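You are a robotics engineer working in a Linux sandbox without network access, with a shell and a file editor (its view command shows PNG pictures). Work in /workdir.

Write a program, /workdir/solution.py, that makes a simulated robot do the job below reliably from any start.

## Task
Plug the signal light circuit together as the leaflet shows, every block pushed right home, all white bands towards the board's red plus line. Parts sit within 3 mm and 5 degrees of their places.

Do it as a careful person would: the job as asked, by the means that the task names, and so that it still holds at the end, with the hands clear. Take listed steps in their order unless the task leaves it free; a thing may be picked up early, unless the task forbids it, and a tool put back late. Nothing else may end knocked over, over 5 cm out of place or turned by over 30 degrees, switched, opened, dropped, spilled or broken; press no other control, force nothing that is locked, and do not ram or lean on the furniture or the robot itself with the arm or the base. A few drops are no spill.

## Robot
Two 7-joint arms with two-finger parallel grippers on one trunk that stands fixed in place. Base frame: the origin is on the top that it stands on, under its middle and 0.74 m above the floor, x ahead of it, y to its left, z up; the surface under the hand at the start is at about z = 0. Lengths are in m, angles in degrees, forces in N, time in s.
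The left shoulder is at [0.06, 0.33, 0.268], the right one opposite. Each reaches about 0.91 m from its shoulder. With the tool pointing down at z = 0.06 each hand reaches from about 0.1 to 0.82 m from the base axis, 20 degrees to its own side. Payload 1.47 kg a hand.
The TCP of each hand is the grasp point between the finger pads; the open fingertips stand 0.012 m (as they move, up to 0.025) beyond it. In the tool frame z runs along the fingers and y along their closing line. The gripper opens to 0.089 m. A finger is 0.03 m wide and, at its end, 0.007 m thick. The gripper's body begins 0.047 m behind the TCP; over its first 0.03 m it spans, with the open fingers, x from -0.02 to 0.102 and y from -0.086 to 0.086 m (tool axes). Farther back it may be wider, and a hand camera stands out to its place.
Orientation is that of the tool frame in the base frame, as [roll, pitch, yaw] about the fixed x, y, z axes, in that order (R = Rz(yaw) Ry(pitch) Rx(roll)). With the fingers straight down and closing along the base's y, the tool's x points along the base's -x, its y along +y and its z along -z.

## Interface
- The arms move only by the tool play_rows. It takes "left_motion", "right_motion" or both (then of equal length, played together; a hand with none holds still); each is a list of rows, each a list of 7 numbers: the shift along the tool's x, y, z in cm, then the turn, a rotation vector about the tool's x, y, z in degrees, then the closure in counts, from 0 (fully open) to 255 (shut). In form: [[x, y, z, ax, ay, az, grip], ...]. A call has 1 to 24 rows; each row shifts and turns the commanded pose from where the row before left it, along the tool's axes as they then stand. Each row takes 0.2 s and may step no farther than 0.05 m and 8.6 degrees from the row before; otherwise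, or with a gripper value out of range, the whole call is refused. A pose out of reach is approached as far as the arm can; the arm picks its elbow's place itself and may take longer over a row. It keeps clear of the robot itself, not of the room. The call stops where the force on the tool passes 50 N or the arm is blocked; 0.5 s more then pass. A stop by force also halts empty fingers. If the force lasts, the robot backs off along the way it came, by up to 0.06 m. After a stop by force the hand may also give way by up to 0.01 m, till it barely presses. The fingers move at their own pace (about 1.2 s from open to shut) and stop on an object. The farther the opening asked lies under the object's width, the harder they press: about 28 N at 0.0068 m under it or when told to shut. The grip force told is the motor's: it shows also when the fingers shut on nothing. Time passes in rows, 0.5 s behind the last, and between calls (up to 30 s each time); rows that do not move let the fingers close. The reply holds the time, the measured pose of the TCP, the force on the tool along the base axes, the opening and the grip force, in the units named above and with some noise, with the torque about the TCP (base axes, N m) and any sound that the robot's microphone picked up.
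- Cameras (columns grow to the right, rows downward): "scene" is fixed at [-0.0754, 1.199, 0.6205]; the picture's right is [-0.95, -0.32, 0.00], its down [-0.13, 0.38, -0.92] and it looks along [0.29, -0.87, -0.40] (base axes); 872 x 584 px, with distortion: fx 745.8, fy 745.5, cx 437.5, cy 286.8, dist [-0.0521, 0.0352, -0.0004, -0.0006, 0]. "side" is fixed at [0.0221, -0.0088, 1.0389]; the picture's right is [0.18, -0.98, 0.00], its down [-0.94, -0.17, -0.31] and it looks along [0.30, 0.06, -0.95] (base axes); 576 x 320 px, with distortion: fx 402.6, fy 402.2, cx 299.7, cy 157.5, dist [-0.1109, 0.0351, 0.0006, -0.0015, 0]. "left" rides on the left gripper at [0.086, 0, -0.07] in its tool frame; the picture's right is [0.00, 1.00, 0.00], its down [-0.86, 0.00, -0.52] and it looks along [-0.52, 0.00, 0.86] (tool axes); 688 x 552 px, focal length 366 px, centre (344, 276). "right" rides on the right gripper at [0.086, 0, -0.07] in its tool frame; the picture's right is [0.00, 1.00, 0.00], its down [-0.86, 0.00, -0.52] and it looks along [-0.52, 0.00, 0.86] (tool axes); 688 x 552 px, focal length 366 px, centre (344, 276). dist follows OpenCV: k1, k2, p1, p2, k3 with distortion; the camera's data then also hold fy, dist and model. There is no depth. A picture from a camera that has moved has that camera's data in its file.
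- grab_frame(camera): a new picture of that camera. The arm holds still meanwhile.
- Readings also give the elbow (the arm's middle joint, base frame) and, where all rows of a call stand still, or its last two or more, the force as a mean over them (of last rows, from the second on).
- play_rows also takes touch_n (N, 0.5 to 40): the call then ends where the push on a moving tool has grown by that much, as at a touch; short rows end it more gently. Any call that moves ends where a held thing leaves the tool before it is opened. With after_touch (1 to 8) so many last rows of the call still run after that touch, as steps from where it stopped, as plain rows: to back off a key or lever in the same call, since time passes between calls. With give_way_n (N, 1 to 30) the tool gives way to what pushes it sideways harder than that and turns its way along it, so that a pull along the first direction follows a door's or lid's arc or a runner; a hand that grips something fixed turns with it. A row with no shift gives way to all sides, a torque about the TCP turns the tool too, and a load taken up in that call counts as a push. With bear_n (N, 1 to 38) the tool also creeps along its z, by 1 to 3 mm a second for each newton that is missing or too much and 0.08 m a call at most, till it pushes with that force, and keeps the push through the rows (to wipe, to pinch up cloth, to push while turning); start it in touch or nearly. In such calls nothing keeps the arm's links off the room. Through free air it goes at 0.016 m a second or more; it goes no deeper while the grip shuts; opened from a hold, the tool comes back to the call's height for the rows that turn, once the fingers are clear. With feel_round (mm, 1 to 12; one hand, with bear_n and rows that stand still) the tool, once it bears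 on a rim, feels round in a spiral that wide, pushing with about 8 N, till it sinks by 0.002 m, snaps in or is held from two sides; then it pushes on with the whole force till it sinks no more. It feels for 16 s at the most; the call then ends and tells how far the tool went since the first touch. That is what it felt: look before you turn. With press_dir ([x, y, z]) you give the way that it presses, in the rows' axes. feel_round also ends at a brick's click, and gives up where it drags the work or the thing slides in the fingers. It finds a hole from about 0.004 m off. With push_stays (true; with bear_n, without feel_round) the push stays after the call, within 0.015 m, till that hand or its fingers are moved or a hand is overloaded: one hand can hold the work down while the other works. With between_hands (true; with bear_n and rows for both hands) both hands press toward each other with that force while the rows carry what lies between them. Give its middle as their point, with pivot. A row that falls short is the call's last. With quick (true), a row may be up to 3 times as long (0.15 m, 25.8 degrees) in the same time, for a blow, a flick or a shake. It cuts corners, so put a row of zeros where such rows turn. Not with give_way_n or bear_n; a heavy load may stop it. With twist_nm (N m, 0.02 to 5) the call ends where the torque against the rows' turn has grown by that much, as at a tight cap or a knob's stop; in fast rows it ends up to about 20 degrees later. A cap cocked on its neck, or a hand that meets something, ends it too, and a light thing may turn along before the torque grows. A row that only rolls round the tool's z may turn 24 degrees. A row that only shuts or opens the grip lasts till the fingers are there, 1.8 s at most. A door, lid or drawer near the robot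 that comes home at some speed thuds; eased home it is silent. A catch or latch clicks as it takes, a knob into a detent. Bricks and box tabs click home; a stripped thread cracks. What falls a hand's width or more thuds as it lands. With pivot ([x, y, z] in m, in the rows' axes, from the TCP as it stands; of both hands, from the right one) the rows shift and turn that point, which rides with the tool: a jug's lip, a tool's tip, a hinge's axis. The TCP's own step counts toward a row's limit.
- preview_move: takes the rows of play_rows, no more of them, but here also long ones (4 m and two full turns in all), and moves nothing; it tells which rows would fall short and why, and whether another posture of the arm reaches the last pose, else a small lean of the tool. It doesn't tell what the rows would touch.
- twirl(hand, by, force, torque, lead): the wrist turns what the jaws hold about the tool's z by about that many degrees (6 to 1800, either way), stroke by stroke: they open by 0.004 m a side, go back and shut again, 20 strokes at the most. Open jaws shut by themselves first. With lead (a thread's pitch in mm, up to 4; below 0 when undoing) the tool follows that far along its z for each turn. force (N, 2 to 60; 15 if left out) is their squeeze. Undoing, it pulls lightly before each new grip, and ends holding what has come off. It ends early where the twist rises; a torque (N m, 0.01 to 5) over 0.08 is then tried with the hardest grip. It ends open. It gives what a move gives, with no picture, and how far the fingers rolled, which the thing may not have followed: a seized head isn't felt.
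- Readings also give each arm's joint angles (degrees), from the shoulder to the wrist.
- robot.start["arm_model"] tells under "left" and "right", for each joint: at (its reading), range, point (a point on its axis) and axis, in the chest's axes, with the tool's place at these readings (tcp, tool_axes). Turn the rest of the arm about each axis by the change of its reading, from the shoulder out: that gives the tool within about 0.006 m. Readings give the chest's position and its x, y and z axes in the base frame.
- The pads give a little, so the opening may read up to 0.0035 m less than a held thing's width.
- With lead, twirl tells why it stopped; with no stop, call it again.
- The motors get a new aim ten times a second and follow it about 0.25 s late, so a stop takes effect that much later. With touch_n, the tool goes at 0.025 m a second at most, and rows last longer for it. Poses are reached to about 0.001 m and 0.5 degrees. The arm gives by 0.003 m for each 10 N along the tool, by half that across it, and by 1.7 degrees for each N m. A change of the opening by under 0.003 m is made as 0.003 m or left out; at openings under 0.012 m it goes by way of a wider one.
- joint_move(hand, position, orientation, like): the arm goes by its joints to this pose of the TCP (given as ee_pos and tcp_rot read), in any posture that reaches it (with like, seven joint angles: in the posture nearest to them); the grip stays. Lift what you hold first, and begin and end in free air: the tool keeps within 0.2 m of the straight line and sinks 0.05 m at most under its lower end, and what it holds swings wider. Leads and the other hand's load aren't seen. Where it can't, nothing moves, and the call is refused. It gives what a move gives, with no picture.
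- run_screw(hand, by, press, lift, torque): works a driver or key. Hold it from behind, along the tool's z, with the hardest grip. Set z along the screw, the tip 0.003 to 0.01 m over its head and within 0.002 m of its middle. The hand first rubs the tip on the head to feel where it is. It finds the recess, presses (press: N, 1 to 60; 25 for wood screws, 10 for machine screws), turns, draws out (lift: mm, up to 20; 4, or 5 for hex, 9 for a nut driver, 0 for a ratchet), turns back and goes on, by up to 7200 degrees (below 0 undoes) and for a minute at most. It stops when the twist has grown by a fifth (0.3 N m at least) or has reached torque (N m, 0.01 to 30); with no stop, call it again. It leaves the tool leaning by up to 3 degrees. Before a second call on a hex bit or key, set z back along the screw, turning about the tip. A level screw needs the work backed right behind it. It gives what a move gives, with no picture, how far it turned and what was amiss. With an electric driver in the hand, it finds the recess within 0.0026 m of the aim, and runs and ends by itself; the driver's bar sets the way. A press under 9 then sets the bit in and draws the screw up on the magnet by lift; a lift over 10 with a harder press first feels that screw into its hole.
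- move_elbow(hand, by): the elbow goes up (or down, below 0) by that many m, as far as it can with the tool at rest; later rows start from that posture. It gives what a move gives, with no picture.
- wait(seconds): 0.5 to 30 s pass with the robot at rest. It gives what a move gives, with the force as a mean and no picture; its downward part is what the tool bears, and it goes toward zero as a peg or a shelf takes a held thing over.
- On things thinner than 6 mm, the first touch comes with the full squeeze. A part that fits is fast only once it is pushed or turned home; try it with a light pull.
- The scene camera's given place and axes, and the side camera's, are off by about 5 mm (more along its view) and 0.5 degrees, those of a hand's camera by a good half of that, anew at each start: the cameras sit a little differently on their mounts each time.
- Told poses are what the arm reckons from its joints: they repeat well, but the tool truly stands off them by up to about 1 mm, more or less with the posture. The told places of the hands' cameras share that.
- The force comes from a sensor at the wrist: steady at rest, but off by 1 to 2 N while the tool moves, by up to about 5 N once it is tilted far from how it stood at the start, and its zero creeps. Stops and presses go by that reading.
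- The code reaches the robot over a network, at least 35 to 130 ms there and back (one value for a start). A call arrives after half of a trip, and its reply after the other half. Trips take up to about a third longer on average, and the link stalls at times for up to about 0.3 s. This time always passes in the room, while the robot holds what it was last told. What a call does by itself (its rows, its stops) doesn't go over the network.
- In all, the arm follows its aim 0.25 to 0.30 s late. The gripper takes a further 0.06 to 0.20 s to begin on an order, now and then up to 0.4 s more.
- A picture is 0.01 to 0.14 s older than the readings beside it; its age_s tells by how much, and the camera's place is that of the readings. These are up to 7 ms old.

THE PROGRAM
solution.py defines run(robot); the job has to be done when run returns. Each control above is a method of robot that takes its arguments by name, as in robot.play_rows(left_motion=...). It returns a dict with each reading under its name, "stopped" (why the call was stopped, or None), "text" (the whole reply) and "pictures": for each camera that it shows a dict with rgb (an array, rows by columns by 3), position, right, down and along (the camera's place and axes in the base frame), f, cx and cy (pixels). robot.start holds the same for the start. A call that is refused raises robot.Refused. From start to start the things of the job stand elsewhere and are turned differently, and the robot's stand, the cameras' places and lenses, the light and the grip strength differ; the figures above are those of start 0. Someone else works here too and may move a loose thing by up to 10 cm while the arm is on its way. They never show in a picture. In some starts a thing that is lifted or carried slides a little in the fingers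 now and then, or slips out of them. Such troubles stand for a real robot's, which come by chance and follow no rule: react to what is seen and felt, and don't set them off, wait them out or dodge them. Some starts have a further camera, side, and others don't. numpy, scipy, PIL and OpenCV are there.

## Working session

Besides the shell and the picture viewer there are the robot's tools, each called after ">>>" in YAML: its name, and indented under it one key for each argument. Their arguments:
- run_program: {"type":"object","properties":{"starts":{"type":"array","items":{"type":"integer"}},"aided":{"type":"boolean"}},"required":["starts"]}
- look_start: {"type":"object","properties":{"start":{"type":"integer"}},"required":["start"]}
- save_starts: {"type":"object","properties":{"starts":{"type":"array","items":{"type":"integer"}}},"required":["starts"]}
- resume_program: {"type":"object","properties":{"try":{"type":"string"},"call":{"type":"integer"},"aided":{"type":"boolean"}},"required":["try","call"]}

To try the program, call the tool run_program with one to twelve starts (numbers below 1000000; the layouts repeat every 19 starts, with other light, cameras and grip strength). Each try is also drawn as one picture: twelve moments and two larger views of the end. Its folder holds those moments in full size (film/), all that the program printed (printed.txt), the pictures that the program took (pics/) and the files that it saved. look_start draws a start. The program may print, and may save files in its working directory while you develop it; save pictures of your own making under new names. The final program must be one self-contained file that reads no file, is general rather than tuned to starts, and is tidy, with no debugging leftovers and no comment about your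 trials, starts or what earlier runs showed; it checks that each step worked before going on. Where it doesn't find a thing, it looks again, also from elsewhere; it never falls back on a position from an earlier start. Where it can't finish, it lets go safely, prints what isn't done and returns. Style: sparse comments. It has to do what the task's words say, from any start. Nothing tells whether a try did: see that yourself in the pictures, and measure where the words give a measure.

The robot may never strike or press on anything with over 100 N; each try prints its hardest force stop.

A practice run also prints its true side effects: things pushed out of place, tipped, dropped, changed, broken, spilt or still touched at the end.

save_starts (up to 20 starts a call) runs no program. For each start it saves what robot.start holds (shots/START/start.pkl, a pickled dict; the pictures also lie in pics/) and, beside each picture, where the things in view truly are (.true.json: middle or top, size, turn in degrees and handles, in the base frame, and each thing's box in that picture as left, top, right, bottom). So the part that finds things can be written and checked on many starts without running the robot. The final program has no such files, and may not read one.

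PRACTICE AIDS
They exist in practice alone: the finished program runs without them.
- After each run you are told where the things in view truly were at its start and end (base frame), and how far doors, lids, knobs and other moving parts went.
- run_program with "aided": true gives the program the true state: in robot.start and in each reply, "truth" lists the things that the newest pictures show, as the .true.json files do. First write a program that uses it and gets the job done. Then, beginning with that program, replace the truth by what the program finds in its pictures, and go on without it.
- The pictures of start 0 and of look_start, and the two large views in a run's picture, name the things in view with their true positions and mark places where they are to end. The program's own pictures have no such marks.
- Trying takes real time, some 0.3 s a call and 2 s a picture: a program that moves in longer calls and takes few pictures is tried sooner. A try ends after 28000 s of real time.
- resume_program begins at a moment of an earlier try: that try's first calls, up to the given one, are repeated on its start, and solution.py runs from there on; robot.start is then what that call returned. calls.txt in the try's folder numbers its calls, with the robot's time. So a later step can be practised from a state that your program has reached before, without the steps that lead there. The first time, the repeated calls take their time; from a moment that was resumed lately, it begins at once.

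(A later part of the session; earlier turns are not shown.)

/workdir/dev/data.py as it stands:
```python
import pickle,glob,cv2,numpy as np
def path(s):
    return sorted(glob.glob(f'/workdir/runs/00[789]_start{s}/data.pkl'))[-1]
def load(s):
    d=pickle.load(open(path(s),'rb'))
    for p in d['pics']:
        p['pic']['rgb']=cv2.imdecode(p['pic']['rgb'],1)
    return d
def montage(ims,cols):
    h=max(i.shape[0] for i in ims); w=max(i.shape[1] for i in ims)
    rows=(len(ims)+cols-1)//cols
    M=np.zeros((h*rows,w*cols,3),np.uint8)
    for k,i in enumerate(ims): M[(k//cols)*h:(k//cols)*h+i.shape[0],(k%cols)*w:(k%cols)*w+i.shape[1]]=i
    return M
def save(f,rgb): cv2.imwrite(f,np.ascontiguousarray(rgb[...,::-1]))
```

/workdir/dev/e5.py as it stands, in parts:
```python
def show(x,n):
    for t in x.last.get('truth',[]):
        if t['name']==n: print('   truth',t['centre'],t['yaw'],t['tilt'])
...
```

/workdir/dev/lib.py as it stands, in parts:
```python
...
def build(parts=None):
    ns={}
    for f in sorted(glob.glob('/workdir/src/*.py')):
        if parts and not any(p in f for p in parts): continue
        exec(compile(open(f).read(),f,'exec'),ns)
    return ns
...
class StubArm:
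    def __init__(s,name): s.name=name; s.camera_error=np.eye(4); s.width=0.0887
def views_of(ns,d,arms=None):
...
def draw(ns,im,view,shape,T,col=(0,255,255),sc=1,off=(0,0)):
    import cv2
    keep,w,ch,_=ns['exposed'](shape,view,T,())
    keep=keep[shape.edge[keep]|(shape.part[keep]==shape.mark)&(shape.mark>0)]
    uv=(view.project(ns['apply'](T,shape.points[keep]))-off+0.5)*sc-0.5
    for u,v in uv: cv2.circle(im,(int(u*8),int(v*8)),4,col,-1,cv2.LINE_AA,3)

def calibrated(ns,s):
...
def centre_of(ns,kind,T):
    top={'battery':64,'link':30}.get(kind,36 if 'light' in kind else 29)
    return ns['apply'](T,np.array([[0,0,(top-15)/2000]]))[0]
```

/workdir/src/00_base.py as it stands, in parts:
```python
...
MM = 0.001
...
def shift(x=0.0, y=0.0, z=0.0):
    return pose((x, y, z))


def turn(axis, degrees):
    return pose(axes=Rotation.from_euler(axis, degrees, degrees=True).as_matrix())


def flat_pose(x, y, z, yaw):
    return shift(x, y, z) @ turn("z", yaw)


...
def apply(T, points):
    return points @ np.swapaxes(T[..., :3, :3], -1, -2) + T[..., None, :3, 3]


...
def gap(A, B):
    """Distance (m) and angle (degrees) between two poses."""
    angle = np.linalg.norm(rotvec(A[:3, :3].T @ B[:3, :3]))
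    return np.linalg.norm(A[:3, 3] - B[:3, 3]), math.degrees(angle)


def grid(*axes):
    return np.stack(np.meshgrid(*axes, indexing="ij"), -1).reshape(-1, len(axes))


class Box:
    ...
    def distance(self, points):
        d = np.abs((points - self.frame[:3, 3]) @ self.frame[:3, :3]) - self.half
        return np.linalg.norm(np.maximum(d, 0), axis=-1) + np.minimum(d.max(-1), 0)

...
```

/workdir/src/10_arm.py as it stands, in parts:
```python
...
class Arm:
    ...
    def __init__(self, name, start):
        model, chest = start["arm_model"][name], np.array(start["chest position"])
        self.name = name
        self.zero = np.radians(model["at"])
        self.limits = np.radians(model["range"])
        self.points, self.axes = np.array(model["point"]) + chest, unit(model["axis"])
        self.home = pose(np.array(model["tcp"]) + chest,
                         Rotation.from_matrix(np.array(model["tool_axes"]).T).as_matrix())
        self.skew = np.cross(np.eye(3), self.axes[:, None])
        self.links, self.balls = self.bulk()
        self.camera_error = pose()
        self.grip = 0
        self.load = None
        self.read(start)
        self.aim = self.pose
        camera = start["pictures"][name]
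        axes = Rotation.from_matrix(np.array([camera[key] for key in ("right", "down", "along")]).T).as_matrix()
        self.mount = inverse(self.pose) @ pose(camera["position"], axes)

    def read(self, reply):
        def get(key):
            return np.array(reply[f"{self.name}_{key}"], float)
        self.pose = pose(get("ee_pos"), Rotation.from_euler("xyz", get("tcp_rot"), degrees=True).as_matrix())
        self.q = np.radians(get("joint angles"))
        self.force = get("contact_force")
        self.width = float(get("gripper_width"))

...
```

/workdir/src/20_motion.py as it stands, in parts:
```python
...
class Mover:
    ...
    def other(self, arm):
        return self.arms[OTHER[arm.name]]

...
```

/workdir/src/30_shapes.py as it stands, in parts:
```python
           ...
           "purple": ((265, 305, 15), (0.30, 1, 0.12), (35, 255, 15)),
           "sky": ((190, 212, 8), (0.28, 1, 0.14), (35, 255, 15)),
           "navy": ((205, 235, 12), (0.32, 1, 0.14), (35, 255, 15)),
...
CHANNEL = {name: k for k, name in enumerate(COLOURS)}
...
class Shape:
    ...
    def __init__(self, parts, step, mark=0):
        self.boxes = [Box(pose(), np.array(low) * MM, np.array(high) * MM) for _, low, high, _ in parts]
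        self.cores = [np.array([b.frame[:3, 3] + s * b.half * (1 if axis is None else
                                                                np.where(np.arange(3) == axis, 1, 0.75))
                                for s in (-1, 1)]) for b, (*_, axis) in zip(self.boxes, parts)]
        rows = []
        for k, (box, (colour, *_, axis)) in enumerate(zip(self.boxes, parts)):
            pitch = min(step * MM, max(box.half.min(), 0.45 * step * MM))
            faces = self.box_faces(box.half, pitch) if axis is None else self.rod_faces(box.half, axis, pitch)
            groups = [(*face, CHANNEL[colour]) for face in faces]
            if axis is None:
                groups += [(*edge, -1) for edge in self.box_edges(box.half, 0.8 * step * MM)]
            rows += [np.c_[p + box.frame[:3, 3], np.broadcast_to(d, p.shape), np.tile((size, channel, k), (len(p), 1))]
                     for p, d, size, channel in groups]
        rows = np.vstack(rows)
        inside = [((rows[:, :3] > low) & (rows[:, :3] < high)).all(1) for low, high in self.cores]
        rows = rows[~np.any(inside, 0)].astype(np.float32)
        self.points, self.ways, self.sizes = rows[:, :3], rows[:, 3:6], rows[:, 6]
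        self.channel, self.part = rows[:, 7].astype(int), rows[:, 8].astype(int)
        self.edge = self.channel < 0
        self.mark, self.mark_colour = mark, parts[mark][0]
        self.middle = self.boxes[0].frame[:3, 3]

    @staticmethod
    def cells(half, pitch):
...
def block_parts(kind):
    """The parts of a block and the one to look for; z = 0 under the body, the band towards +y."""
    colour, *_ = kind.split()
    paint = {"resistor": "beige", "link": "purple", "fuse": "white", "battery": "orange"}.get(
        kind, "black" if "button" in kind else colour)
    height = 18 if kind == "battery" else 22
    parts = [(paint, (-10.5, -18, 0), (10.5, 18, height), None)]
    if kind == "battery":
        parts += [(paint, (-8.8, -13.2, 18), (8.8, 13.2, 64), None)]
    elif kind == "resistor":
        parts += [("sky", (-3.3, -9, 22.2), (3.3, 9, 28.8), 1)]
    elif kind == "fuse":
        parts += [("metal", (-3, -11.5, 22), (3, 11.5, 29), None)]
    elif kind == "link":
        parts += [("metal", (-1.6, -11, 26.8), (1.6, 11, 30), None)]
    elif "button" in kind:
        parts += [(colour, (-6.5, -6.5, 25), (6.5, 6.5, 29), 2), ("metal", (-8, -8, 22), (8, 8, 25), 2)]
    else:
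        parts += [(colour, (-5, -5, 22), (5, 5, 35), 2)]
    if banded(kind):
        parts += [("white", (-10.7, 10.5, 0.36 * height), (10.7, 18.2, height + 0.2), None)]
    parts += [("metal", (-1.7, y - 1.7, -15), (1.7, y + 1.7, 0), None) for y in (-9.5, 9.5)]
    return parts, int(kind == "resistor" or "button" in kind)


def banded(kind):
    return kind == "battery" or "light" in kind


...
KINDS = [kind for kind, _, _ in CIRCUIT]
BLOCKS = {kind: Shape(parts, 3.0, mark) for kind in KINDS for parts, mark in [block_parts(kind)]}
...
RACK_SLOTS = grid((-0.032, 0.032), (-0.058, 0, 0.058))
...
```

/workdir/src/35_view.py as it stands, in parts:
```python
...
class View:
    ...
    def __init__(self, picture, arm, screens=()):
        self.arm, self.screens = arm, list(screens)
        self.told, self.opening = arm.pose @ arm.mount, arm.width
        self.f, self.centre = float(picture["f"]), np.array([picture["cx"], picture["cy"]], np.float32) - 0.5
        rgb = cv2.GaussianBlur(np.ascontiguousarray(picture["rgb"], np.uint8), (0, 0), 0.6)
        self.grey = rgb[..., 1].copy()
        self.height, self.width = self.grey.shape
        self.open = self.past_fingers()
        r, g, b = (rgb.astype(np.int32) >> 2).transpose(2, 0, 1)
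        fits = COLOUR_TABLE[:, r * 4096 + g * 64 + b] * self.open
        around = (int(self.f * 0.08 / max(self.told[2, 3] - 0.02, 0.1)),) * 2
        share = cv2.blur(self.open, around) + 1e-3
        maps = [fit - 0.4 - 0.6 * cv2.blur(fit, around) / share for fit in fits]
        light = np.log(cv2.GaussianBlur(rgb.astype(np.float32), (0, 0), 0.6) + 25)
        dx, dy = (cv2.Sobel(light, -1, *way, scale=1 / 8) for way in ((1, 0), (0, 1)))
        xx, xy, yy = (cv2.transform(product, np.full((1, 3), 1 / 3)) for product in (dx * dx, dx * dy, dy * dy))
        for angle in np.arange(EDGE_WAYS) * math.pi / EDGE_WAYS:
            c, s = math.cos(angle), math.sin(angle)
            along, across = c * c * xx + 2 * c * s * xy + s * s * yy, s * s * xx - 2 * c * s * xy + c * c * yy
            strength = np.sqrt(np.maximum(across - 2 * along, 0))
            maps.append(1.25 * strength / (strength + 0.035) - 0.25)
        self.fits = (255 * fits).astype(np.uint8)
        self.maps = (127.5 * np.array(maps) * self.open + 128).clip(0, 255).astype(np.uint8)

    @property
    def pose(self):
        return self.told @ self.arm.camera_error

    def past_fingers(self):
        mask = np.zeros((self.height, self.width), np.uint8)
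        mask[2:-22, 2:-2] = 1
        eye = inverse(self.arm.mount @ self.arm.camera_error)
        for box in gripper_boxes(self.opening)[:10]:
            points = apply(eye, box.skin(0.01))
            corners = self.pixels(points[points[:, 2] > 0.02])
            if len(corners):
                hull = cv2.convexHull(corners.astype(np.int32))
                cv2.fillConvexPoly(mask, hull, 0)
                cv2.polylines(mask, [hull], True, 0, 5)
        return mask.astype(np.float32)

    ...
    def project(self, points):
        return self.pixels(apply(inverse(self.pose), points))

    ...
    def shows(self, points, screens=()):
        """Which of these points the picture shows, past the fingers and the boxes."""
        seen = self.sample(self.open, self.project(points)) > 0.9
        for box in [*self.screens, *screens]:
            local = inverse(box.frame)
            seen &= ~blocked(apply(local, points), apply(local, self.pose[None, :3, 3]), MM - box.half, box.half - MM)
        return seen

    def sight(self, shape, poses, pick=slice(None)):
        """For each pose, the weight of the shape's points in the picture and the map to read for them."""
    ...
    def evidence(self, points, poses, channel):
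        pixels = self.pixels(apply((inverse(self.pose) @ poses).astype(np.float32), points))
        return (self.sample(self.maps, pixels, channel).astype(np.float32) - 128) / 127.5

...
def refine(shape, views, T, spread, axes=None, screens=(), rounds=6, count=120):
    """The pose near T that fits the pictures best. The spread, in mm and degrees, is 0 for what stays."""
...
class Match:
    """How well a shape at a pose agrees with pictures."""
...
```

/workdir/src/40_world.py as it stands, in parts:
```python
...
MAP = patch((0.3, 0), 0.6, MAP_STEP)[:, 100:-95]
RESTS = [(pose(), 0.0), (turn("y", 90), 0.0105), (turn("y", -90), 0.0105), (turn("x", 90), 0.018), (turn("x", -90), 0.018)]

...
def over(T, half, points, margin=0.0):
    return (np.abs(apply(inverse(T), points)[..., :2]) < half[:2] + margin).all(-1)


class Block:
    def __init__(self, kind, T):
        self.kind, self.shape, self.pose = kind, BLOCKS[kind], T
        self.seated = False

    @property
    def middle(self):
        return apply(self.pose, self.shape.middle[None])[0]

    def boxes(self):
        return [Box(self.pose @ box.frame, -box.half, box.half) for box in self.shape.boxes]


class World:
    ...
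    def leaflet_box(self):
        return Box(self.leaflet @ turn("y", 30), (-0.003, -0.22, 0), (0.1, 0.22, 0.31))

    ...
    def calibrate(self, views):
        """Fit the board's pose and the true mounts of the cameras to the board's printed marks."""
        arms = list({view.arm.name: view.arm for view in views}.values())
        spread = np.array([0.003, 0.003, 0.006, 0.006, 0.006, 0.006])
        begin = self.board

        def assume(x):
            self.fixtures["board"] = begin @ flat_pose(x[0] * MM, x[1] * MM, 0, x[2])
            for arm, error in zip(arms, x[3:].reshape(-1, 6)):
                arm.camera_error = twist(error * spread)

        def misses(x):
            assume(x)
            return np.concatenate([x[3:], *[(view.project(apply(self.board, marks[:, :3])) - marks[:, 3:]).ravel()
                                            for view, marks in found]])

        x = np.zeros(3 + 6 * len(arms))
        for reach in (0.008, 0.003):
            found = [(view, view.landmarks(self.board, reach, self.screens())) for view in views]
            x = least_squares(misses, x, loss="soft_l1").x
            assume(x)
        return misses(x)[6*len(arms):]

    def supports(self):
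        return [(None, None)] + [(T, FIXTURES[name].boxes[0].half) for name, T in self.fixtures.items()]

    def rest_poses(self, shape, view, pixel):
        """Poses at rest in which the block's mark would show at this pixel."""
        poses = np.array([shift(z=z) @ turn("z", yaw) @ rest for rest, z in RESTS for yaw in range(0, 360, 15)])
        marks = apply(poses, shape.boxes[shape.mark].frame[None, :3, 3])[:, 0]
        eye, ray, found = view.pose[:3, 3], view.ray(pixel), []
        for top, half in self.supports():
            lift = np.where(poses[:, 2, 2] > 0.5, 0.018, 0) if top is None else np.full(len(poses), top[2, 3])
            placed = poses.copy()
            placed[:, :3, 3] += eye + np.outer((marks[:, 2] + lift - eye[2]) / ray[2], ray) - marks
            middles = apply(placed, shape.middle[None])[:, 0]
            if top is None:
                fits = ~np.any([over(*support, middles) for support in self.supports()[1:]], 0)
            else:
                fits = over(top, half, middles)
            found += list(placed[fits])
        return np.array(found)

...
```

View /tmp/a.png

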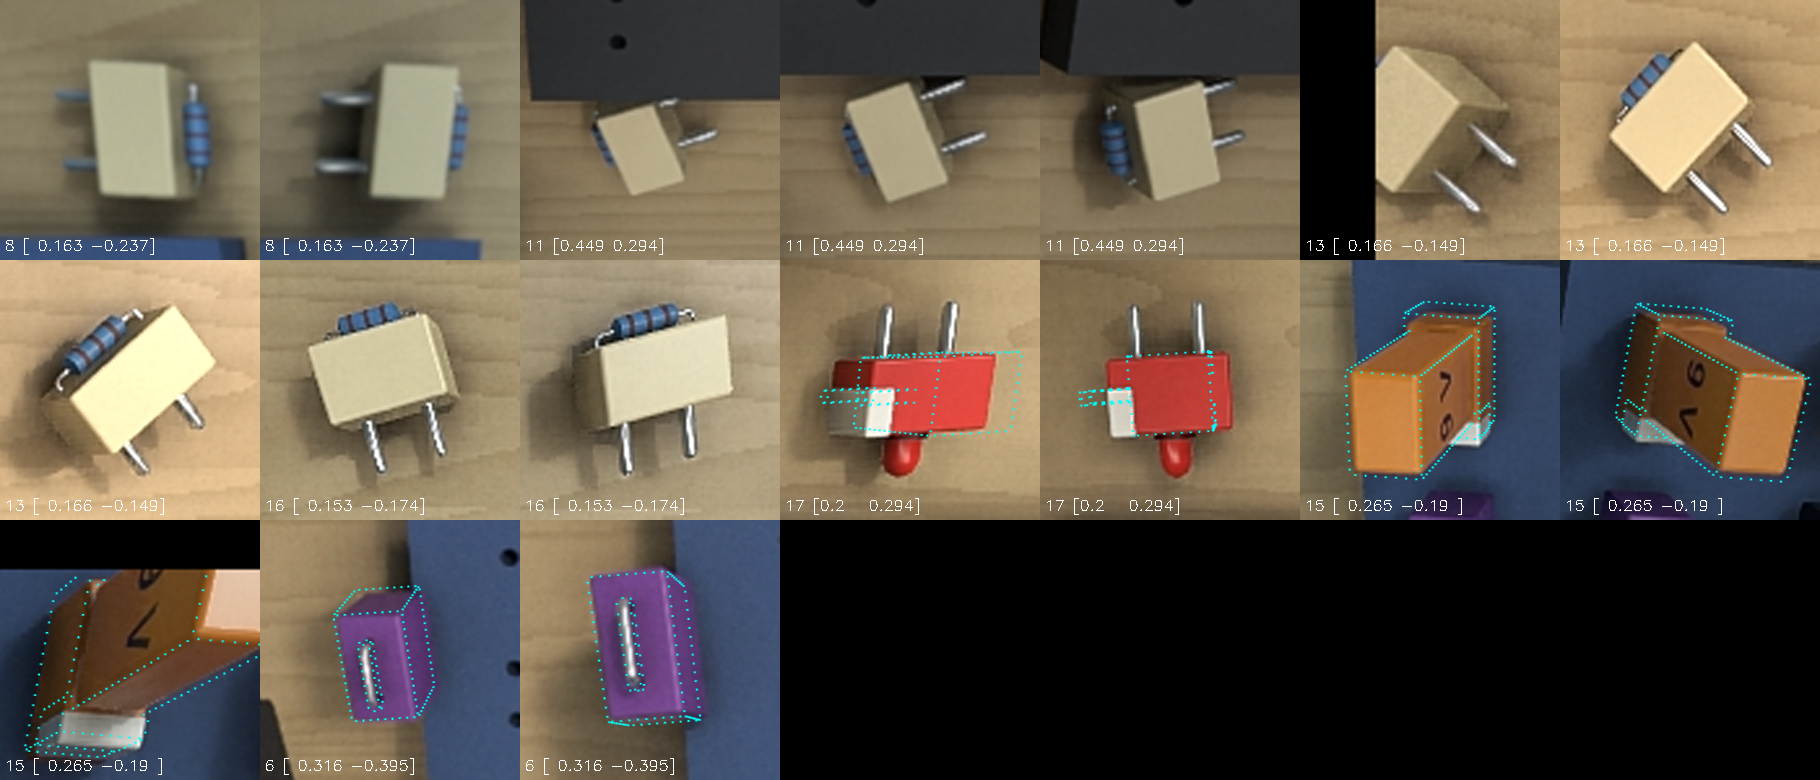

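```bash
cd /workdir && python - <<'EOF'
s=open('src/30_shapes.py').read()
s=s.replace("(-8.8, -13.2, 18), (8.8, 13.2, 64)","(-8.8, -16.3, 18), (8.8, 10.2, 64)")
s=s.replace("""        self.middle = self.boxes[0].frame[:3, 3]
""","""        self.middle = self.boxes[0].frame[:3, 3]
        self.mark_middle = self.boxes[mark].frame[:3, 3]
""")
s=s.replace("""    return parts, int(kind == "resistor" or "button" in kind)""","""    return parts, int(kind in ("resistor", "battery") or "button" in kind)""")
s=s.replace('''"sky": ((190, 212, 8), (0.28, 1, 0.14), (35, 255, 15))''','''"sky": ((190, 216, 12), (0.22, 1, 0.14), (30, 255, 15))''')
open('src/30_shapes.py','w').write(s)

s=open('src/35_view.py').read()
s=s.replace("""        rgb = cv2.GaussianBlur(np.ascontiguousarray(picture["rgb"], np.uint8), (0, 0), 0.6)
""","""        self.picture = picture["rgb"]
        self.develop()

    def develop(self):
        rgb = cv2.GaussianBlur((self.picture * self.arm.gains).clip(0, 255).astype(np.uint8), (0, 0), 0.6)
""")
s+='''
    @property
    def likely(self):
        return self.shown > 0.5 and self.edges > 0.24 and self.body > 0.4 and self.mark > 0.25

    @property
    def sure(self):
        return self.likely and self.edges > 0.36 and self.body > 0.65 and self.mark > 0.38
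'''
open('src/35_view.py','w').write(s)

s=open('src/10_arm.py').read()
s=s.replace("self.camera_error = pose()","self.camera_error, self.gains = pose(), np.ones(3)")
open('src/10_arm.py','w').write(s)

s=open('src/40_world.py').read()
s=s.replace("""        return misses(x)[6*len(arms):]
""","""        blank = apply(self.board, grid((-0.061, 0.005, 0.066), np.linspace(-0.07, 0.07, 15), [0]))
        for arm in arms:
            greys = np.vstack([view.picture[tuple(view.project(blank[view.shows(blank)]).astype(int).T[::-1])]
                               for view in views if view.arm is arm])
            grey = np.median(greys[greys.max(1) < 240], 0)
            arm.gains = grey.mean() / grey
        for view in views:
            view.develop()
        return misses(x)[6*len(arms):]
""")
a=s.index("    def rest_poses(")
s=s[:a]+'''    def missing(self, kind):
        return KINDS.count(kind) - sum(block.kind == kind for block in self.blocks)

    def in_reach(self, point):
        return (0 < point[0] < 0.62 and abs(point[1]) < 0.55 and math.hypot(point[0] - 0.06, abs(point[1]) - 0.33) > 0.07
                and self.leaflet_box().distance(point * (1, 1, 0) + (0, 0, 0.002)) > 0)

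    def rest_poses(self, shape, view, pixel):
        """Poses at rest in which the block's mark would show at this pixel."""
        marks = apply(RESTS, shape.mark_middle[None])[:, 0]
        eye, ray, found = view.pose[:3, 3], view.ray(pixel), []
        for top, half in self.supports():
            lift = np.where(RESTS[:, 2, 2] > 0.5, 0.018, 0) if top is None else top[2, 3]
            placed = RESTS.copy()
            placed[:, :3, 3] += eye + np.outer((marks[:, 2] + lift - eye[2]) / ray[2], ray) - marks
            middles = apply(placed, shape.middle[None])[:, 0]
            if top is None:
                borne = ~np.any([over(*support, middles, -0.004) for support in self.supports()[1:]], 0)
            else:
                borne = over(top, half, middles)
            found += list(placed[borne])
        return np.array(found)

    def spots(self, shape, views):
        """Pictures and pixels at which the mark of such a block may show, best first."""
        found, channel = [], CHANNEL[shape.mark_colour]
        for view in views:
            size = view.f * 0.55 * np.median(shape.boxes[shape.mark].half) / (view.pose[2, 3] - 0.02)
            inner, outer = (cv2.blur(cv2.blur(view.fits[channel], (k, k)), (k, k)).astype(np.float32)
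                            for k in (int(2.5 * size) | 1, int(9 * size) | 1))
            field = cv2.GaussianBlur(inner - 1.3 * outer, (0, 0), 1.5)
            v, u = np.nonzero((field == cv2.dilate(field, np.ones((int(5 * size) | 1,) * 2))) & (field > 30))
            found += [(field[y, x], view, np.array([x, y], float)) for x, y in zip(u, v)]
        return [(view, pixel) for _, view, pixel in sorted(found, key=lambda f: -f[0]) if view.ray(pixel)[2] < -0.3]

    def best_rest(self, shape, views, poses):
        """The best fit that can be reached from these poses by sliding and turning on the level."""
        screens, pick = self.screens(), slice(None, None, 3)
        nudges = np.array([shift(*d) for d in 0.5 * np.median(shape.boxes[shape.mark].half) * grid((-1, 0, 1), (-1, 0, 1))])
        poses, scores = nudges[:, None] @ poses, 0
        for view in views:
            weight, channel = view.sight(shape, poses[4], pick)
            scores += np.array([(weight * view.evidence(shape.points[pick], row, channel)).sum(1) for row in poses])
        starts = [poses[scores[:, k].argmax(), k] for k in np.argsort(-scores.max(0))[:5]]
        if max(Match(shape, views, T, screens).edges for T in starts[:3]) < 0.08:
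            return None
        matches = [Match(shape, views, refine(shape, views, T, (2, 2, 0, 0, 0, 6), None, screens, 3, 60), screens)
                   for T in starts]
        T = max(matches, key=lambda m: m.score).pose
        return self.settle(shape, views, T, screens)

    def settle(self, shape, views, T, screens):
        """Fit a loose block, and let it lean where several pictures agree that it does."""
        level = Match(shape, views, refine(shape, views, T, (1.5, 1.5, 0, 0, 0, 4), None, screens), screens)
        if level.shown < 1.5 or level.edges < 0.15:
            return level
        free = Match(shape, views, refine(shape, views, level.pose, (2, 2, 2.5, 6, 6, 3), None, screens, 9), screens)
        level.gain = free.gain = (free.score - level.score) / abs(level.score); level.free = free.free = free.pose;  level.lev = free.lev = level.pose
        return free if free.score > level.score * 1.1 and gap(free.pose, level.pose)[1] > 5 else level

    def racked(self, kind, views):
        shape, screens = BLOCKS[kind], self.screens()
        for rack, (x, y) in itertools.product(("black", "navy"), RACK_SLOTS):
            T = self.fixtures[rack] @ shift(x, y)
            near = showing(views, T[:3, 3] + (0, 0, 0.02))[:4]
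            match = max((Match(shape, near, T @ turn("z", flip), screens) for flip in (0, 180)[:1 + banded(kind)]),
                        key=lambda m: m.score)
            if match.mark > 0.25 and match.body > 0.4:
                yield Match(shape, near, refine(shape, near, match.pose, (1, 1, 0, 0, 0, 0), None, screens, 4), screens)

    def loose(self, kind, views):
        shape, wanted = BLOCKS[kind], self.missing(kind)
        taken, tries = [box for block in self.blocks for box in block.boxes()[:2]], 0
        for view, pixel in self.spots(shape, views):
            ray = view.ray(pixel)
            line = view.pose[:3, 3] + np.outer((np.linspace(0.01, 0.05, 9) - view.pose[2, 3]) / ray[2], ray)
            if not self.in_reach(line[0]) or any(box.distance(line).min() < 0.002 for box in taken):
                continue
            poses = self.rest_poses(shape, view, pixel)
            near = [view] + [other for other in showing(views, line[2]) if other is not view][:3]
            match, tries = self.best_rest(shape, near, poses) if len(poses) else None, tries + 1
            if match and match.likely:
                yield match
                if match.sure:
                    taken += Block(kind, match.pose).boxes()[:2]
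                    wanted -= 1
            if wanted == 0 or tries > 20:
                return

    def find_blocks(self, views):
        """Add the blocks that are not known and that these pictures show."""
        for search in (self.racked, self.loose):
            found = [(match, kind) for kind in BLOCKS if self.missing(kind) for match in search(kind, views)]
            for match, kind in sorted(found, key=lambda f: -f[0].rate):
                block = Block(kind, match.pose)
                block.match = match
                if (match.likely and self.missing(kind)
                        and all(np.linalg.norm(other.middle - block.middle) > 0.017 for other in self.blocks)):
                    block.racked = search == self.racked
                    self.blocks.append(block)
'''
s=s.replace('''RESTS = [(pose(), 0.0), (turn("y", 90), 0.0105), (turn("y", -90), 0.0105), (turn("x", 90), 0.018), (turn("x", -90), 0.018)]''',
'''# A block at rest: upright, on either side or on either end.
RESTS = np.array([flat_pose(0, 0, z, yaw) @ turn(axis, angle) for yaw in range(0, 360, 15) for axis, angle, z in
                  (("x", 0, 0), ("y", 90, 0.0105), ("y", -90, 0.0105), ("x", 90, 0.018), ("x", -90, 0.018))])''')
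s=s.replace('''class Block:''','''def showing(views, point):
    """The pictures that show the point, nearest first."""
    around = point + grid(*[(-0.008, 0.008)] * 3)
    return sorted((view for view in views if view.shows(around).any()),
                  key=lambda view: np.linalg.norm(view.pose[:3, 3] - point) + 0.3 * (1 - view.shows(around).mean()))


class Block:''')
open('src/40_world.py','w').write(s)
s=open('dev/lib.py').read()
s=s.replace("s.camera_error=np.eye(4);","s.camera_error=np.eye(4); s.gains=np.ones(3);")
open('dev/lib.py','w').write(s)
EOF
rm /tmp/calib*.pkl
cat > dev/t_find.py <<'EOF'
import sys,time; sys.path.insert(0,'/workdir/dev')
from data import *
from lib import *
np.set_printoptions(linewidth=200,precision=1,suppress=True)
ns=build(); globals().update(ns)
rows=[]
for s in map(int,sys.argv[2:]):
    d,w,arms,vs=calibrated(ns,s); t0=time.time()
    w.find_blocks(vs[:8])
    for b in w.blocks:
        kind=b.kind; m=b.match
        ts=[t for t in d['truth'] if t['name']==kind+' block']
        c=centre_of(ns,kind,m.pose); e=[np.linalg.norm(c-t['centre'])*1000 for t in ts]; t=ts[int(np.argmin(e))]
        yaw=(np.degrees(np.arctan2(m.pose[1,0],m.pose[0,0]))-t['yaw']+180)%360-180
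        if not banded(kind): yaw=(yaw+90)%180-90
        rows.append(dict(s=s,kind=kind,e=min(e),ti=int(np.argmin(e)),tilt=t['tilt'],mt=np.degrees(np.arccos(np.clip(m.pose[2,2],-1,1))),c=c,racked=b.racked,yaw=yaw,**m.__dict__))
    print(s,'%.1fs'%(time.time()-t0),end='; ')
pickle.dump(rows,open(sys.argv[1],'wb'))
EOF
cat >> dev/t_cand2.py <<'EOF'
for r in R:
    if r['tilt']<45 and abs(r['yaw'])>2: print('yaw',r['s'],r['kind'],round(r['yaw'],1),r['racked'])
    if r.get('gain',0)>0.04: print('gain',r['s'],r['kind'],'%.2f'%r['gain'],r['tilt'],np.degrees(np.arccos((np.trace(r['free'][:3,:3].T@r['lev'][:3,:3])-1)/2)).round(1))
EOF
cat > dev/find_all.sh <<'EOF'
export OMP_NUM_THREADS=1 OPENBLAS_NUM_THREADS=1; (python dev/t_find.py /tmp/c1.pkl 0 1 2 3 4 5 6 7 8 9 & python dev/t_find.py /tmp/c2.pkl 10 11 12 13 14 15 16 17 18; wait); python dev/t_cand2.py
EOF
sh dev/find_all.sh
```

```text
10 2.9s; 11 3.0s; 12 3.8s; 13 3.1s; 14 3.3s; 15 2.5s; 16 2.7s; 17 3.6s; 18 2.6s; 0 4.1s; 1 3.0s; 2 2.6s; 3 3.5s; 4 3.7s; 5 3.4s; 6 2.8s; 7 4.8s; 8 2.8s; 9 4.2s; 
found 228 of 228
light racked 28 rate 0.39/0.45 body 0.73/0.84 mark 0.73/0.84 edges 0.57/0.65 shown 2.00/3.61 err 0.7/1.2
light loose 29 rate 0.28/0.39 body 0.79/0.86 mark 0.78/0.85 edges 0.44/0.50 shown 1.00/2.63 err 0.8/1.7
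button racked 45 rate 0.07/0.22 body 0.47/0.61 mark 0.75/0.89 edges 0.36/0.49 shown 1.52/3.65 err 0.4/1.5
button loose 12 rate 0.27/0.34 body 0.68/0.85 mark 0.71/0.79 edges 0.35/0.43 shown 2.00/3.36 err 0.8/1.0
resistor racked 41 rate 0.22/0.41 body 0.57/0.89 mark 0.51/0.61 edges 0.62/0.70 shown 2.00/3.76 err 0.4/1.0
resistor loose 16 rate 0.06/0.22 body 0.73/0.95 mark 0.46/0.53 edges 0.46/0.50 shown 2.00/2.54 err 0.8/1.5
link racked 14 rate 0.37/0.40 body 0.84/0.88 mark 0.84/0.88 edges 0.47/0.51 shown 2.00/3.88 err 0.6/1.1
link loose 5 rate 0.37/0.40 body 0.86/0.87 mark 0.86/0.86 edges 0.40/0.44 shown 1.98/3.27 err 0.8/4.0
fuse racked 13 rate 0.34/0.40 body 0.65/0.76 mark 0.65/0.76 edges 0.58/0.65 shown 2.28/3.44 err 0.7/1.0
fuse loose 6 rate 0.24/0.37 body 0.66/0.84 mark 0.66/0.83 edges 0.35/0.50 shown 1.00/2.38 err 0.8/4.1
battery racked 6 rate 0.29/0.34 body 0.58/0.62 mark 0.77/0.82 edges 0.49/0.55 shown 1.87/2.65 err 0.8/0.9
battery loose 13 rate 0.34/0.42 body 0.75/0.90 mark 0.90/0.94 edges 0.44/0.51 shown 1.80/2.00 err 0.9/1.5
off 6 link 4.0 8 0 0.43 False
off 7 fuse 4.1 0 0 0.24 False
gain 1 battery 0.04 92 4.1
gain 2 fuse 0.05 90 2.2
gain 3 resistor 0.07 90 2.1
gain 4 green button 0.06 90 4.0
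gain 4 resistor 0.06 90 2.8
gain 6 link 0.06 8 3.8
gain 6 battery 0.05 92 3.5
gain 7 fuse 0.44 0 1.6
gain 8 battery 0.05 92 4.3
gain 9 red light 0.05 90 3.4
gain 10 yellow light 0.04 90 3.4
gain 12 resistor 0.10 90 2.7
gain 13 battery 0.07 92 4.4
gain 17 yellow light 0.05 90 0.7
gain 17 battery 0.05 92 0.9
gain 17 resistor 0.07 90 1.3
gain 18 yellow button 0.05 90 3.4
```

```bash
cd /workdir && python - <<'EOF'
s=open('src/40_world.py').read()
s=s.replace("""        level.gain = free.gain = (free.score - level.score) / abs(level.score); level.free = free.free = free.pose;  level.lev = free.lev = level.pose
        return free if free.score > level.score * 1.1 and gap(free.pose, level.pose)[1] > 5 else level
""","""        hooked = T[2, 2] > 0.7 and T[2, 3] < RACK_TOP - MM
        return free if hooked or free.score > level.score * 1.15 and gap(free.pose, level.pose)[1] > 5 else level
""")
open('src/40_world.py','w').write(s)
EOF
sh dev/find_all.sh | grep -E "found|off|yaw|false"; cat > /tmp/t.py <<'EOF'
import sys,time; sys.path.insert(0,'/workdir/dev')
from data import *
from lib import *
ns=build(); globals().update(ns)
R=pickle.load(open('/tmp/c1.pkl','rb'))+pickle.load(open('/tmp/c2.pkl','rb'))
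ims=[]
for s in range(19):
    d,w,arms,vs=calibrated(ns,s)
    w.blocks=[Block(r['kind'],r['pose']) for r in R if r['s']==s]
    pickle.dump([(r['kind'],r['pose'],r['racked']) for r in R if r['s']==s],open(f'dev/blocks{s}.pkl','wb'))
    for r in R:
        if r['s']!=s or r['racked']: continue
        v=showing(vs[:8],r['c'])[0]; uv=v.project(r['c'][None])[0].astype(int); pad=np.pad(v.rgb,((55,55),(55,55),(0,0)))
        im=cv2.resize(pad[uv[1]:uv[1]+110,uv[0]:uv[0]+110],None,fx=1.45,fy=1.45,interpolation=cv2.INTER_CUBIC)
        draw(ns,im,v,BLOCKS[r['kind']],r['pose'],sc=1.45,off=uv-55)
        cv2.putText(im,f'{s}',(4,152),0,0.5,(255,255,255)); ims.append(im)
save('/tmp/a.png',montage(ims,12))
EOF
python /tmp/t.py
```

```text
found 228 of 228
```

View /tmp/a.png

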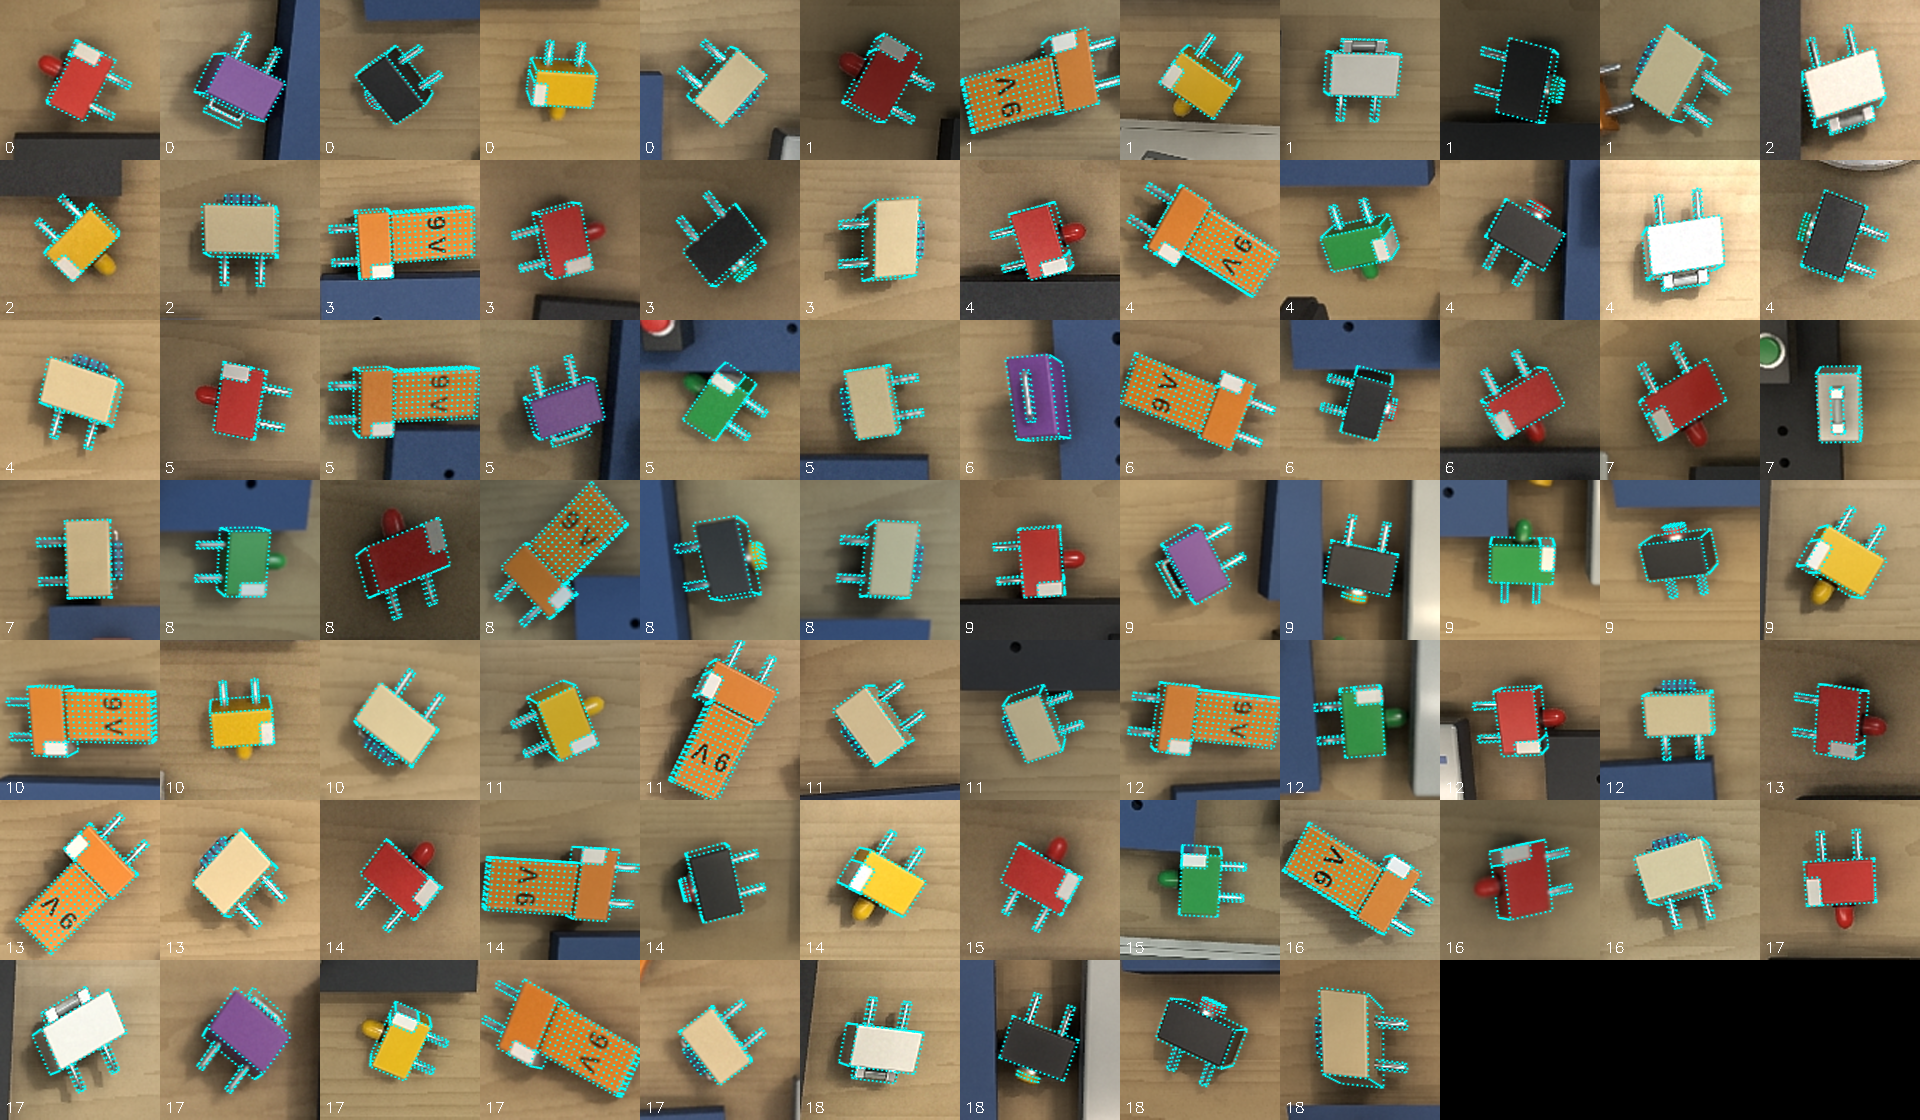

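```bash
cd /workdir
df -h /workdir /tmp | tail -2; du -sh runs; ls runs/012_start3 runs/012_start3/pics | head -30; grep -h -o "heard[^\"]\{0,80\}" -r runs/006_start0/printed.txt runs/005_start0/printed.txt | sort | uniq -c | head; grep -i -h "short" runs/00[2-6]*/printed.txt | cut -c1-400 | head -5; tail -5 runs/012_start3/calls.txt | cut -c1-250
```

```text
/dev/vda        252G  2.1G   80G   3% /
/dev/vda        252G  2.1G   80G   3% /
532M	runs
runs/012_start3:
both_g.png
calls.txt
data.pkl
down.png
film
film.png
held.png
hover.png
in0.png
in10.png
in25.png
in45.png
pics
pre.png
pre_g.png
printed.txt
scene.png
scene2.png
solution.py
taken.png
taken_g.png

runs/012_start3/pics:
000_left.json
000_left.png
000_right.json
000_right.png
000_scene.json
000_scene.png
      1 heard: snap']
30 30.8 s grab_frame
31 31.8 s play_rows
32 33.2 s play_rows
33 33.2 s grab_frame
34 33.4 s grab_frame
```

```bash
cd /workdir && cut -c1-330 runs/006_start0/printed.txt | head -60
```

```text
left t=1.4 err mm [-0.5  0.2 -0.2] deg 0.22 F [0.1, 0.2, -0.1] w 0.0887 0.1 q [-58.7, -35.0, 32.6, 148.3, 20.3, 63.8, 139.6]  
right t=3.2 err mm [-0.2 -0.4  0.2] deg 0.10 F [-0.3, -0.5, -0.1] w 0.04 0.0 q [23.5, -8.4, 12.0, 141.5, 2.3, 46.8, -147.2]  
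right t=4.9 err mm [0.3 0.7 0.4] deg 0.28 F [0.0, 0.0, -0.2] w 0.04 0.1 q [23.2, 4.5, 12.2, 145.6, -2.2, 30.1, -143.9]  
right grip 255 t=6.3 0.0209 28.2 [-0.2, 0.0, -0.2] 
right t=7.7 err mm [-0.6  0.8 -0.2] deg 0.33 F [0.2, -0.2, -0.2] w 0.0209 27.8 q [23.1, -7.3, 12.6, 142.4, 2.0, 44.7, -146.5]  
right t=9.8 err mm [ 0.6 -0.5 -0.6] deg 0.22 F [0.2, 0.1, -0.2] w 0.0209 28.1 q [37.4, 30.1, 18.6, 94.3, -11.1, 57.1, -116.3]  
right t=11.0 err mm [-1.5 -0.2  0.7] deg 0.30 F [-0.2, -0.2, -0.1] w 0.0209 27.5 q [38.0, 34.7, 17.9, 96.4, -13.2, 51.1, -114.8]  
t=12.3 [0.4173, 0.1422, 0.0734] [-179.7, 0.0, 176.0] [0.2, 0.1, -0.3] [-0.03, 0.03, 0.01] 0.0209 []
t=13.6 [0.4175, 0.1421, 0.0715] [-179.8, 0.0, 176.0] [0.3, 0.4, 0.0] [0.01, -0.01, 0.0] 0.0209 []
t=14.8 [0.418, 0.1425, 0.0705] [-179.8, 0.1, 176.0] [1.8, 0.6, 2.1] [0.06, -0.11, -0.01] 0.0209 []
t=16.0 [0.4183, 0.1427, 0.0691] [-179.9, 0.3, 176.0] [2.6, 0.6, 3.1] [0.09, -0.12, 0.02] 0.0209 []
t=17.2 [0.4186, 0.1426, 0.068] [-179.8, 0.2, 176.1] [1.7, -0.1, 4.7] [-0.01, -0.09, 0.03] 0.0209 []
t=18.4 [0.4186, 0.1429, 0.0672] [-179.8, 0.2, 176.1] [1.3, -1.0, 6.3] [-0.02, -0.03, 0.03] 0.0209 []
t=19.6 [0.4187, 0.1427, 0.064] [-179.8, 0.2, 176.1] [1.9, 0.5, 4.4] [-0.01, -0.11, 0.05] 0.0209 []
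t=20.9 [0.4187, 0.1428, 0.0635] [-179.8, 0.2, 176.1] [1.2, -0.8, 7.0] [-0.04, -0.05, 0.06] 0.0209 []
t=22.1 [0.4185, 0.1429, 0.0627] [-179.7, 0.2, 176.1] [0.4, -1.8, 9.1] [-0.11, 0.0, 0.06] 0.0209 []
t=23.3 [0.4186, 0.143, 0.0621] [-179.7, 0.2, 176.1] [-0.4, -3.2, 11.7] [-0.15, 0.05, 0.05] 0.0209 []
t=24.5 [0.4186, 0.143, 0.0616] [-179.6, 0.2, 176.1] [-1.3, -4.3, 13.8] [-0.18, 0.07, 0.05] 0.0209 []
t=25.8 [0.4187, 0.1428, 0.0573] [-179.8, 0.0, 176.1] [-0.5, -3.2, 10.9] [-0.02, 0.11, 0.05] 0.0209 ['heard: snap']
t=27.0 [0.4187, 0.1428, 0.0573] [-179.8, 0.0, 176.1] [-1.8, -4.8, 14.5] [-0.06, 0.17, 0.04] 0.0209 []
t=28.2 [0.4188, 0.1429, 0.0573] [-179.8, -0.1, 176.2] [-3.0, -6.5, 18.0] [-0.13, 0.23, 0.02] 0.0209 []
t=29.4 [0.4188, 0.1429, 0.0573] [-179.8, -0.2, 176.2] [-3.8, -7.5, 19.9] [-0.14, 0.25, 0.02] 0.0209 []
t=30.6 [0.4188, 0.1429, 0.0573] [-179.8, -0.2, 176.2] [-5.0, -9.3, 23.5] [-0.18, 0.3, 0.02] 0.0209 []
   truth [0.419, 0.143, 0.039] -94.0 0
right grip 140 t=32.8 0.04 0.1 [0.1, -0.2, 0.0] 
t=32.8 [0.4188, 0.1427, 0.0572] [-179.8, -0.1, 176.2] [0.1, -0.2, 0.0] [0.02, 0.02, 0.0] 0.04 []
right t=34.0 err mm [ -1.1  -0.9 -14.1] deg 0.25 F [0.1, -0.1, -0.4] w 0.04 0.1 q [37.8, 30.4, 18.3, 94.4, -10.8, 57.2, -116.5]  
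   truth [0.419, 0.143, 0.039] -94.0 0
   truth [0.365, 0.12, 0.014] -94.0 0
right t=37.0 err mm [-0.6  1.   0.8] deg 0.45 F [0.2, -0.1, 0.1] w 0.04 0.1 q [25.7, -18.1, 15.5, 150.2, 6.7, 47.4, -144.6]  
right t=39.4 err mm [-0.4 -0.2 -0.2] deg 0.24 F [0.0, -0.2, 0.1] w 0.04 0.0 q [24.7, -3.2, 16.7, 155.0, 2.3, 28.1, -141.8]  
right grip 255 t=40.9 0.0212 28.4 [0.3, -0.2, -0.1] 
right t=42.4 err mm [ 0.  -0.1 -0.4] deg 0.14 F [0.5, -0.5, -0.6] w 0.0212 27.0 q [26.1, -16.7, 15.2, 151.1, 6.0, 45.1, -144.7]  
right t=43.9 err mm [-0.6 -0.1 -0.5] deg 0.14 F [0.2, -0.2, -0.6] w 0.0212 27.6 q [30.5, 1.3, 25.1, 133.1, -0.7, 45.6, -119.9]  
right t=45.1 err mm [0.2 0.1 0.1] deg 0.00 F [0.3, -0.1, -0.2] w 0.0212 27.9 q [31.0, 8.9, 24.4, 135.3, -6.1, 36.7, -116.0]  
t=48.0 [0.3072, 0.029, 0.0702] [-179.6, -0.2, 176.0] [-0.3, -0.5, 0.1] [-0.08, 0.03, -0.01] 0.0209 ["stopped in row 10 (right hand): the force on the tool changed by as much as was asked; the commanded pose now lies on the row's line, as far along as the tool got"]
   truth [0.307, 0.029, 0.049] -94.0 1
right grip 140 t=49.3 0.04 0.0 [0.2, 0.1, 0.0] 
t=49.3 [0.3072, 0.029, 0.0702] [-179.7, -0.2, 176.0] [0.2, 0.1, 0.0] [-0.03, 0.03, 0.0] 0.04 []
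right t=50.4 err mm [-1.4 -1.1  0.1] deg 0.22 F [0.2, 0.3, -0.1] w 0.04 0.0 q [29.7, -0.2, 25.8, 132.8, -0.1, 47.2, -120.4]  
   truth [0.307, 0.031, 0.047] -94.0 7
   truth [0.365, 0.12, 0.014] -94.0 0
right t=52.4 err mm [ 0.3  0.6 -0.6] deg 0.14 F [0.2, 0.1, -0.1] w 0.04 0.0 q [29.1, -38.2, 10.1, 164.9, 7.9, 53.2, -148.8]  
right t=53.6 err mm [ 0.8 -0.6  0.4] deg 0.24 F [0.1, -0.1, 0.0] w 0.04 0.0 q [29.4, -29.0, 10.7, 169.5, 8.4, 39.5, -148.8]  
right grip 255 t=55.1 0.0176 28.1 [0.1, -0.4, 0.1] 
right t=56.5 err mm [-0.7  1.1  0.1] deg 0.42 F [0.1, -0.3, -1.1] w 0.0176 28.1 q [28.8, -41.6, 10.2, 162.3, 7.5, 58.9, -148.5]  
right t=59.2 err mm [ 2.6 -0.9  0.1] deg 0.42 F [0.1, -0.1, -0.5] w 0.0176 27.8 q [44.2, 32.4, 26.4, 86.4, -15.3, 64.9, -102.0]  
right t=60.4 err mm [-0.4  0.7  0.5] deg 0.37 F [0.0, -0.3, -0.6] w 0.0176 27.9 q [44.6, 36.2, 25.6, 89.9, -17.4, 57.7, -101.0]  
t=61.9 [0.3189, 0.222, 0.1072] [179.7, -0.1, 176.2] [0.3, 0.2, 0.1] [0.0, 0.02, -0.01] 0.0176 ["stopped in row 4 (right hand): the force on the tool changed by as much as was asked; the commanded pose now lies on the row's line, as far along as the tool got"]
t=64.9 [0.3195, 0.2254, 0.1067] [179.9, 0.0, 176.2] [-2.9, -8.8, 30.3] [-0.65, 0.34, -0.01] 0.018 []
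   truth [0.319, 0.225, 0.067] -94.0 1
right grip 140 t=67.0 0.0396 0.0 [0.1, -0.3, -0.4] 
t=67.0 [0.3194, 0.2256, 0.1067] [179.8, -0.1, 176.2] [0.1, -0.3, -0.4] [0.04, 0.01, 0.0] 0.0396 []
right t=68.6 err mm [  0.3  -3.4 -20.6] deg 0.30 F [0.0, -0.2, 0.2] w 0.0396 0.1 q [43.6, 34.6, 26.3, 91.0, -17.0, 58.2, -101.4]  
   truth [0.319, 0.226, 0.068] -94.0 1
   truth [0.365, 0.12, 0.014] -94.0 0
```

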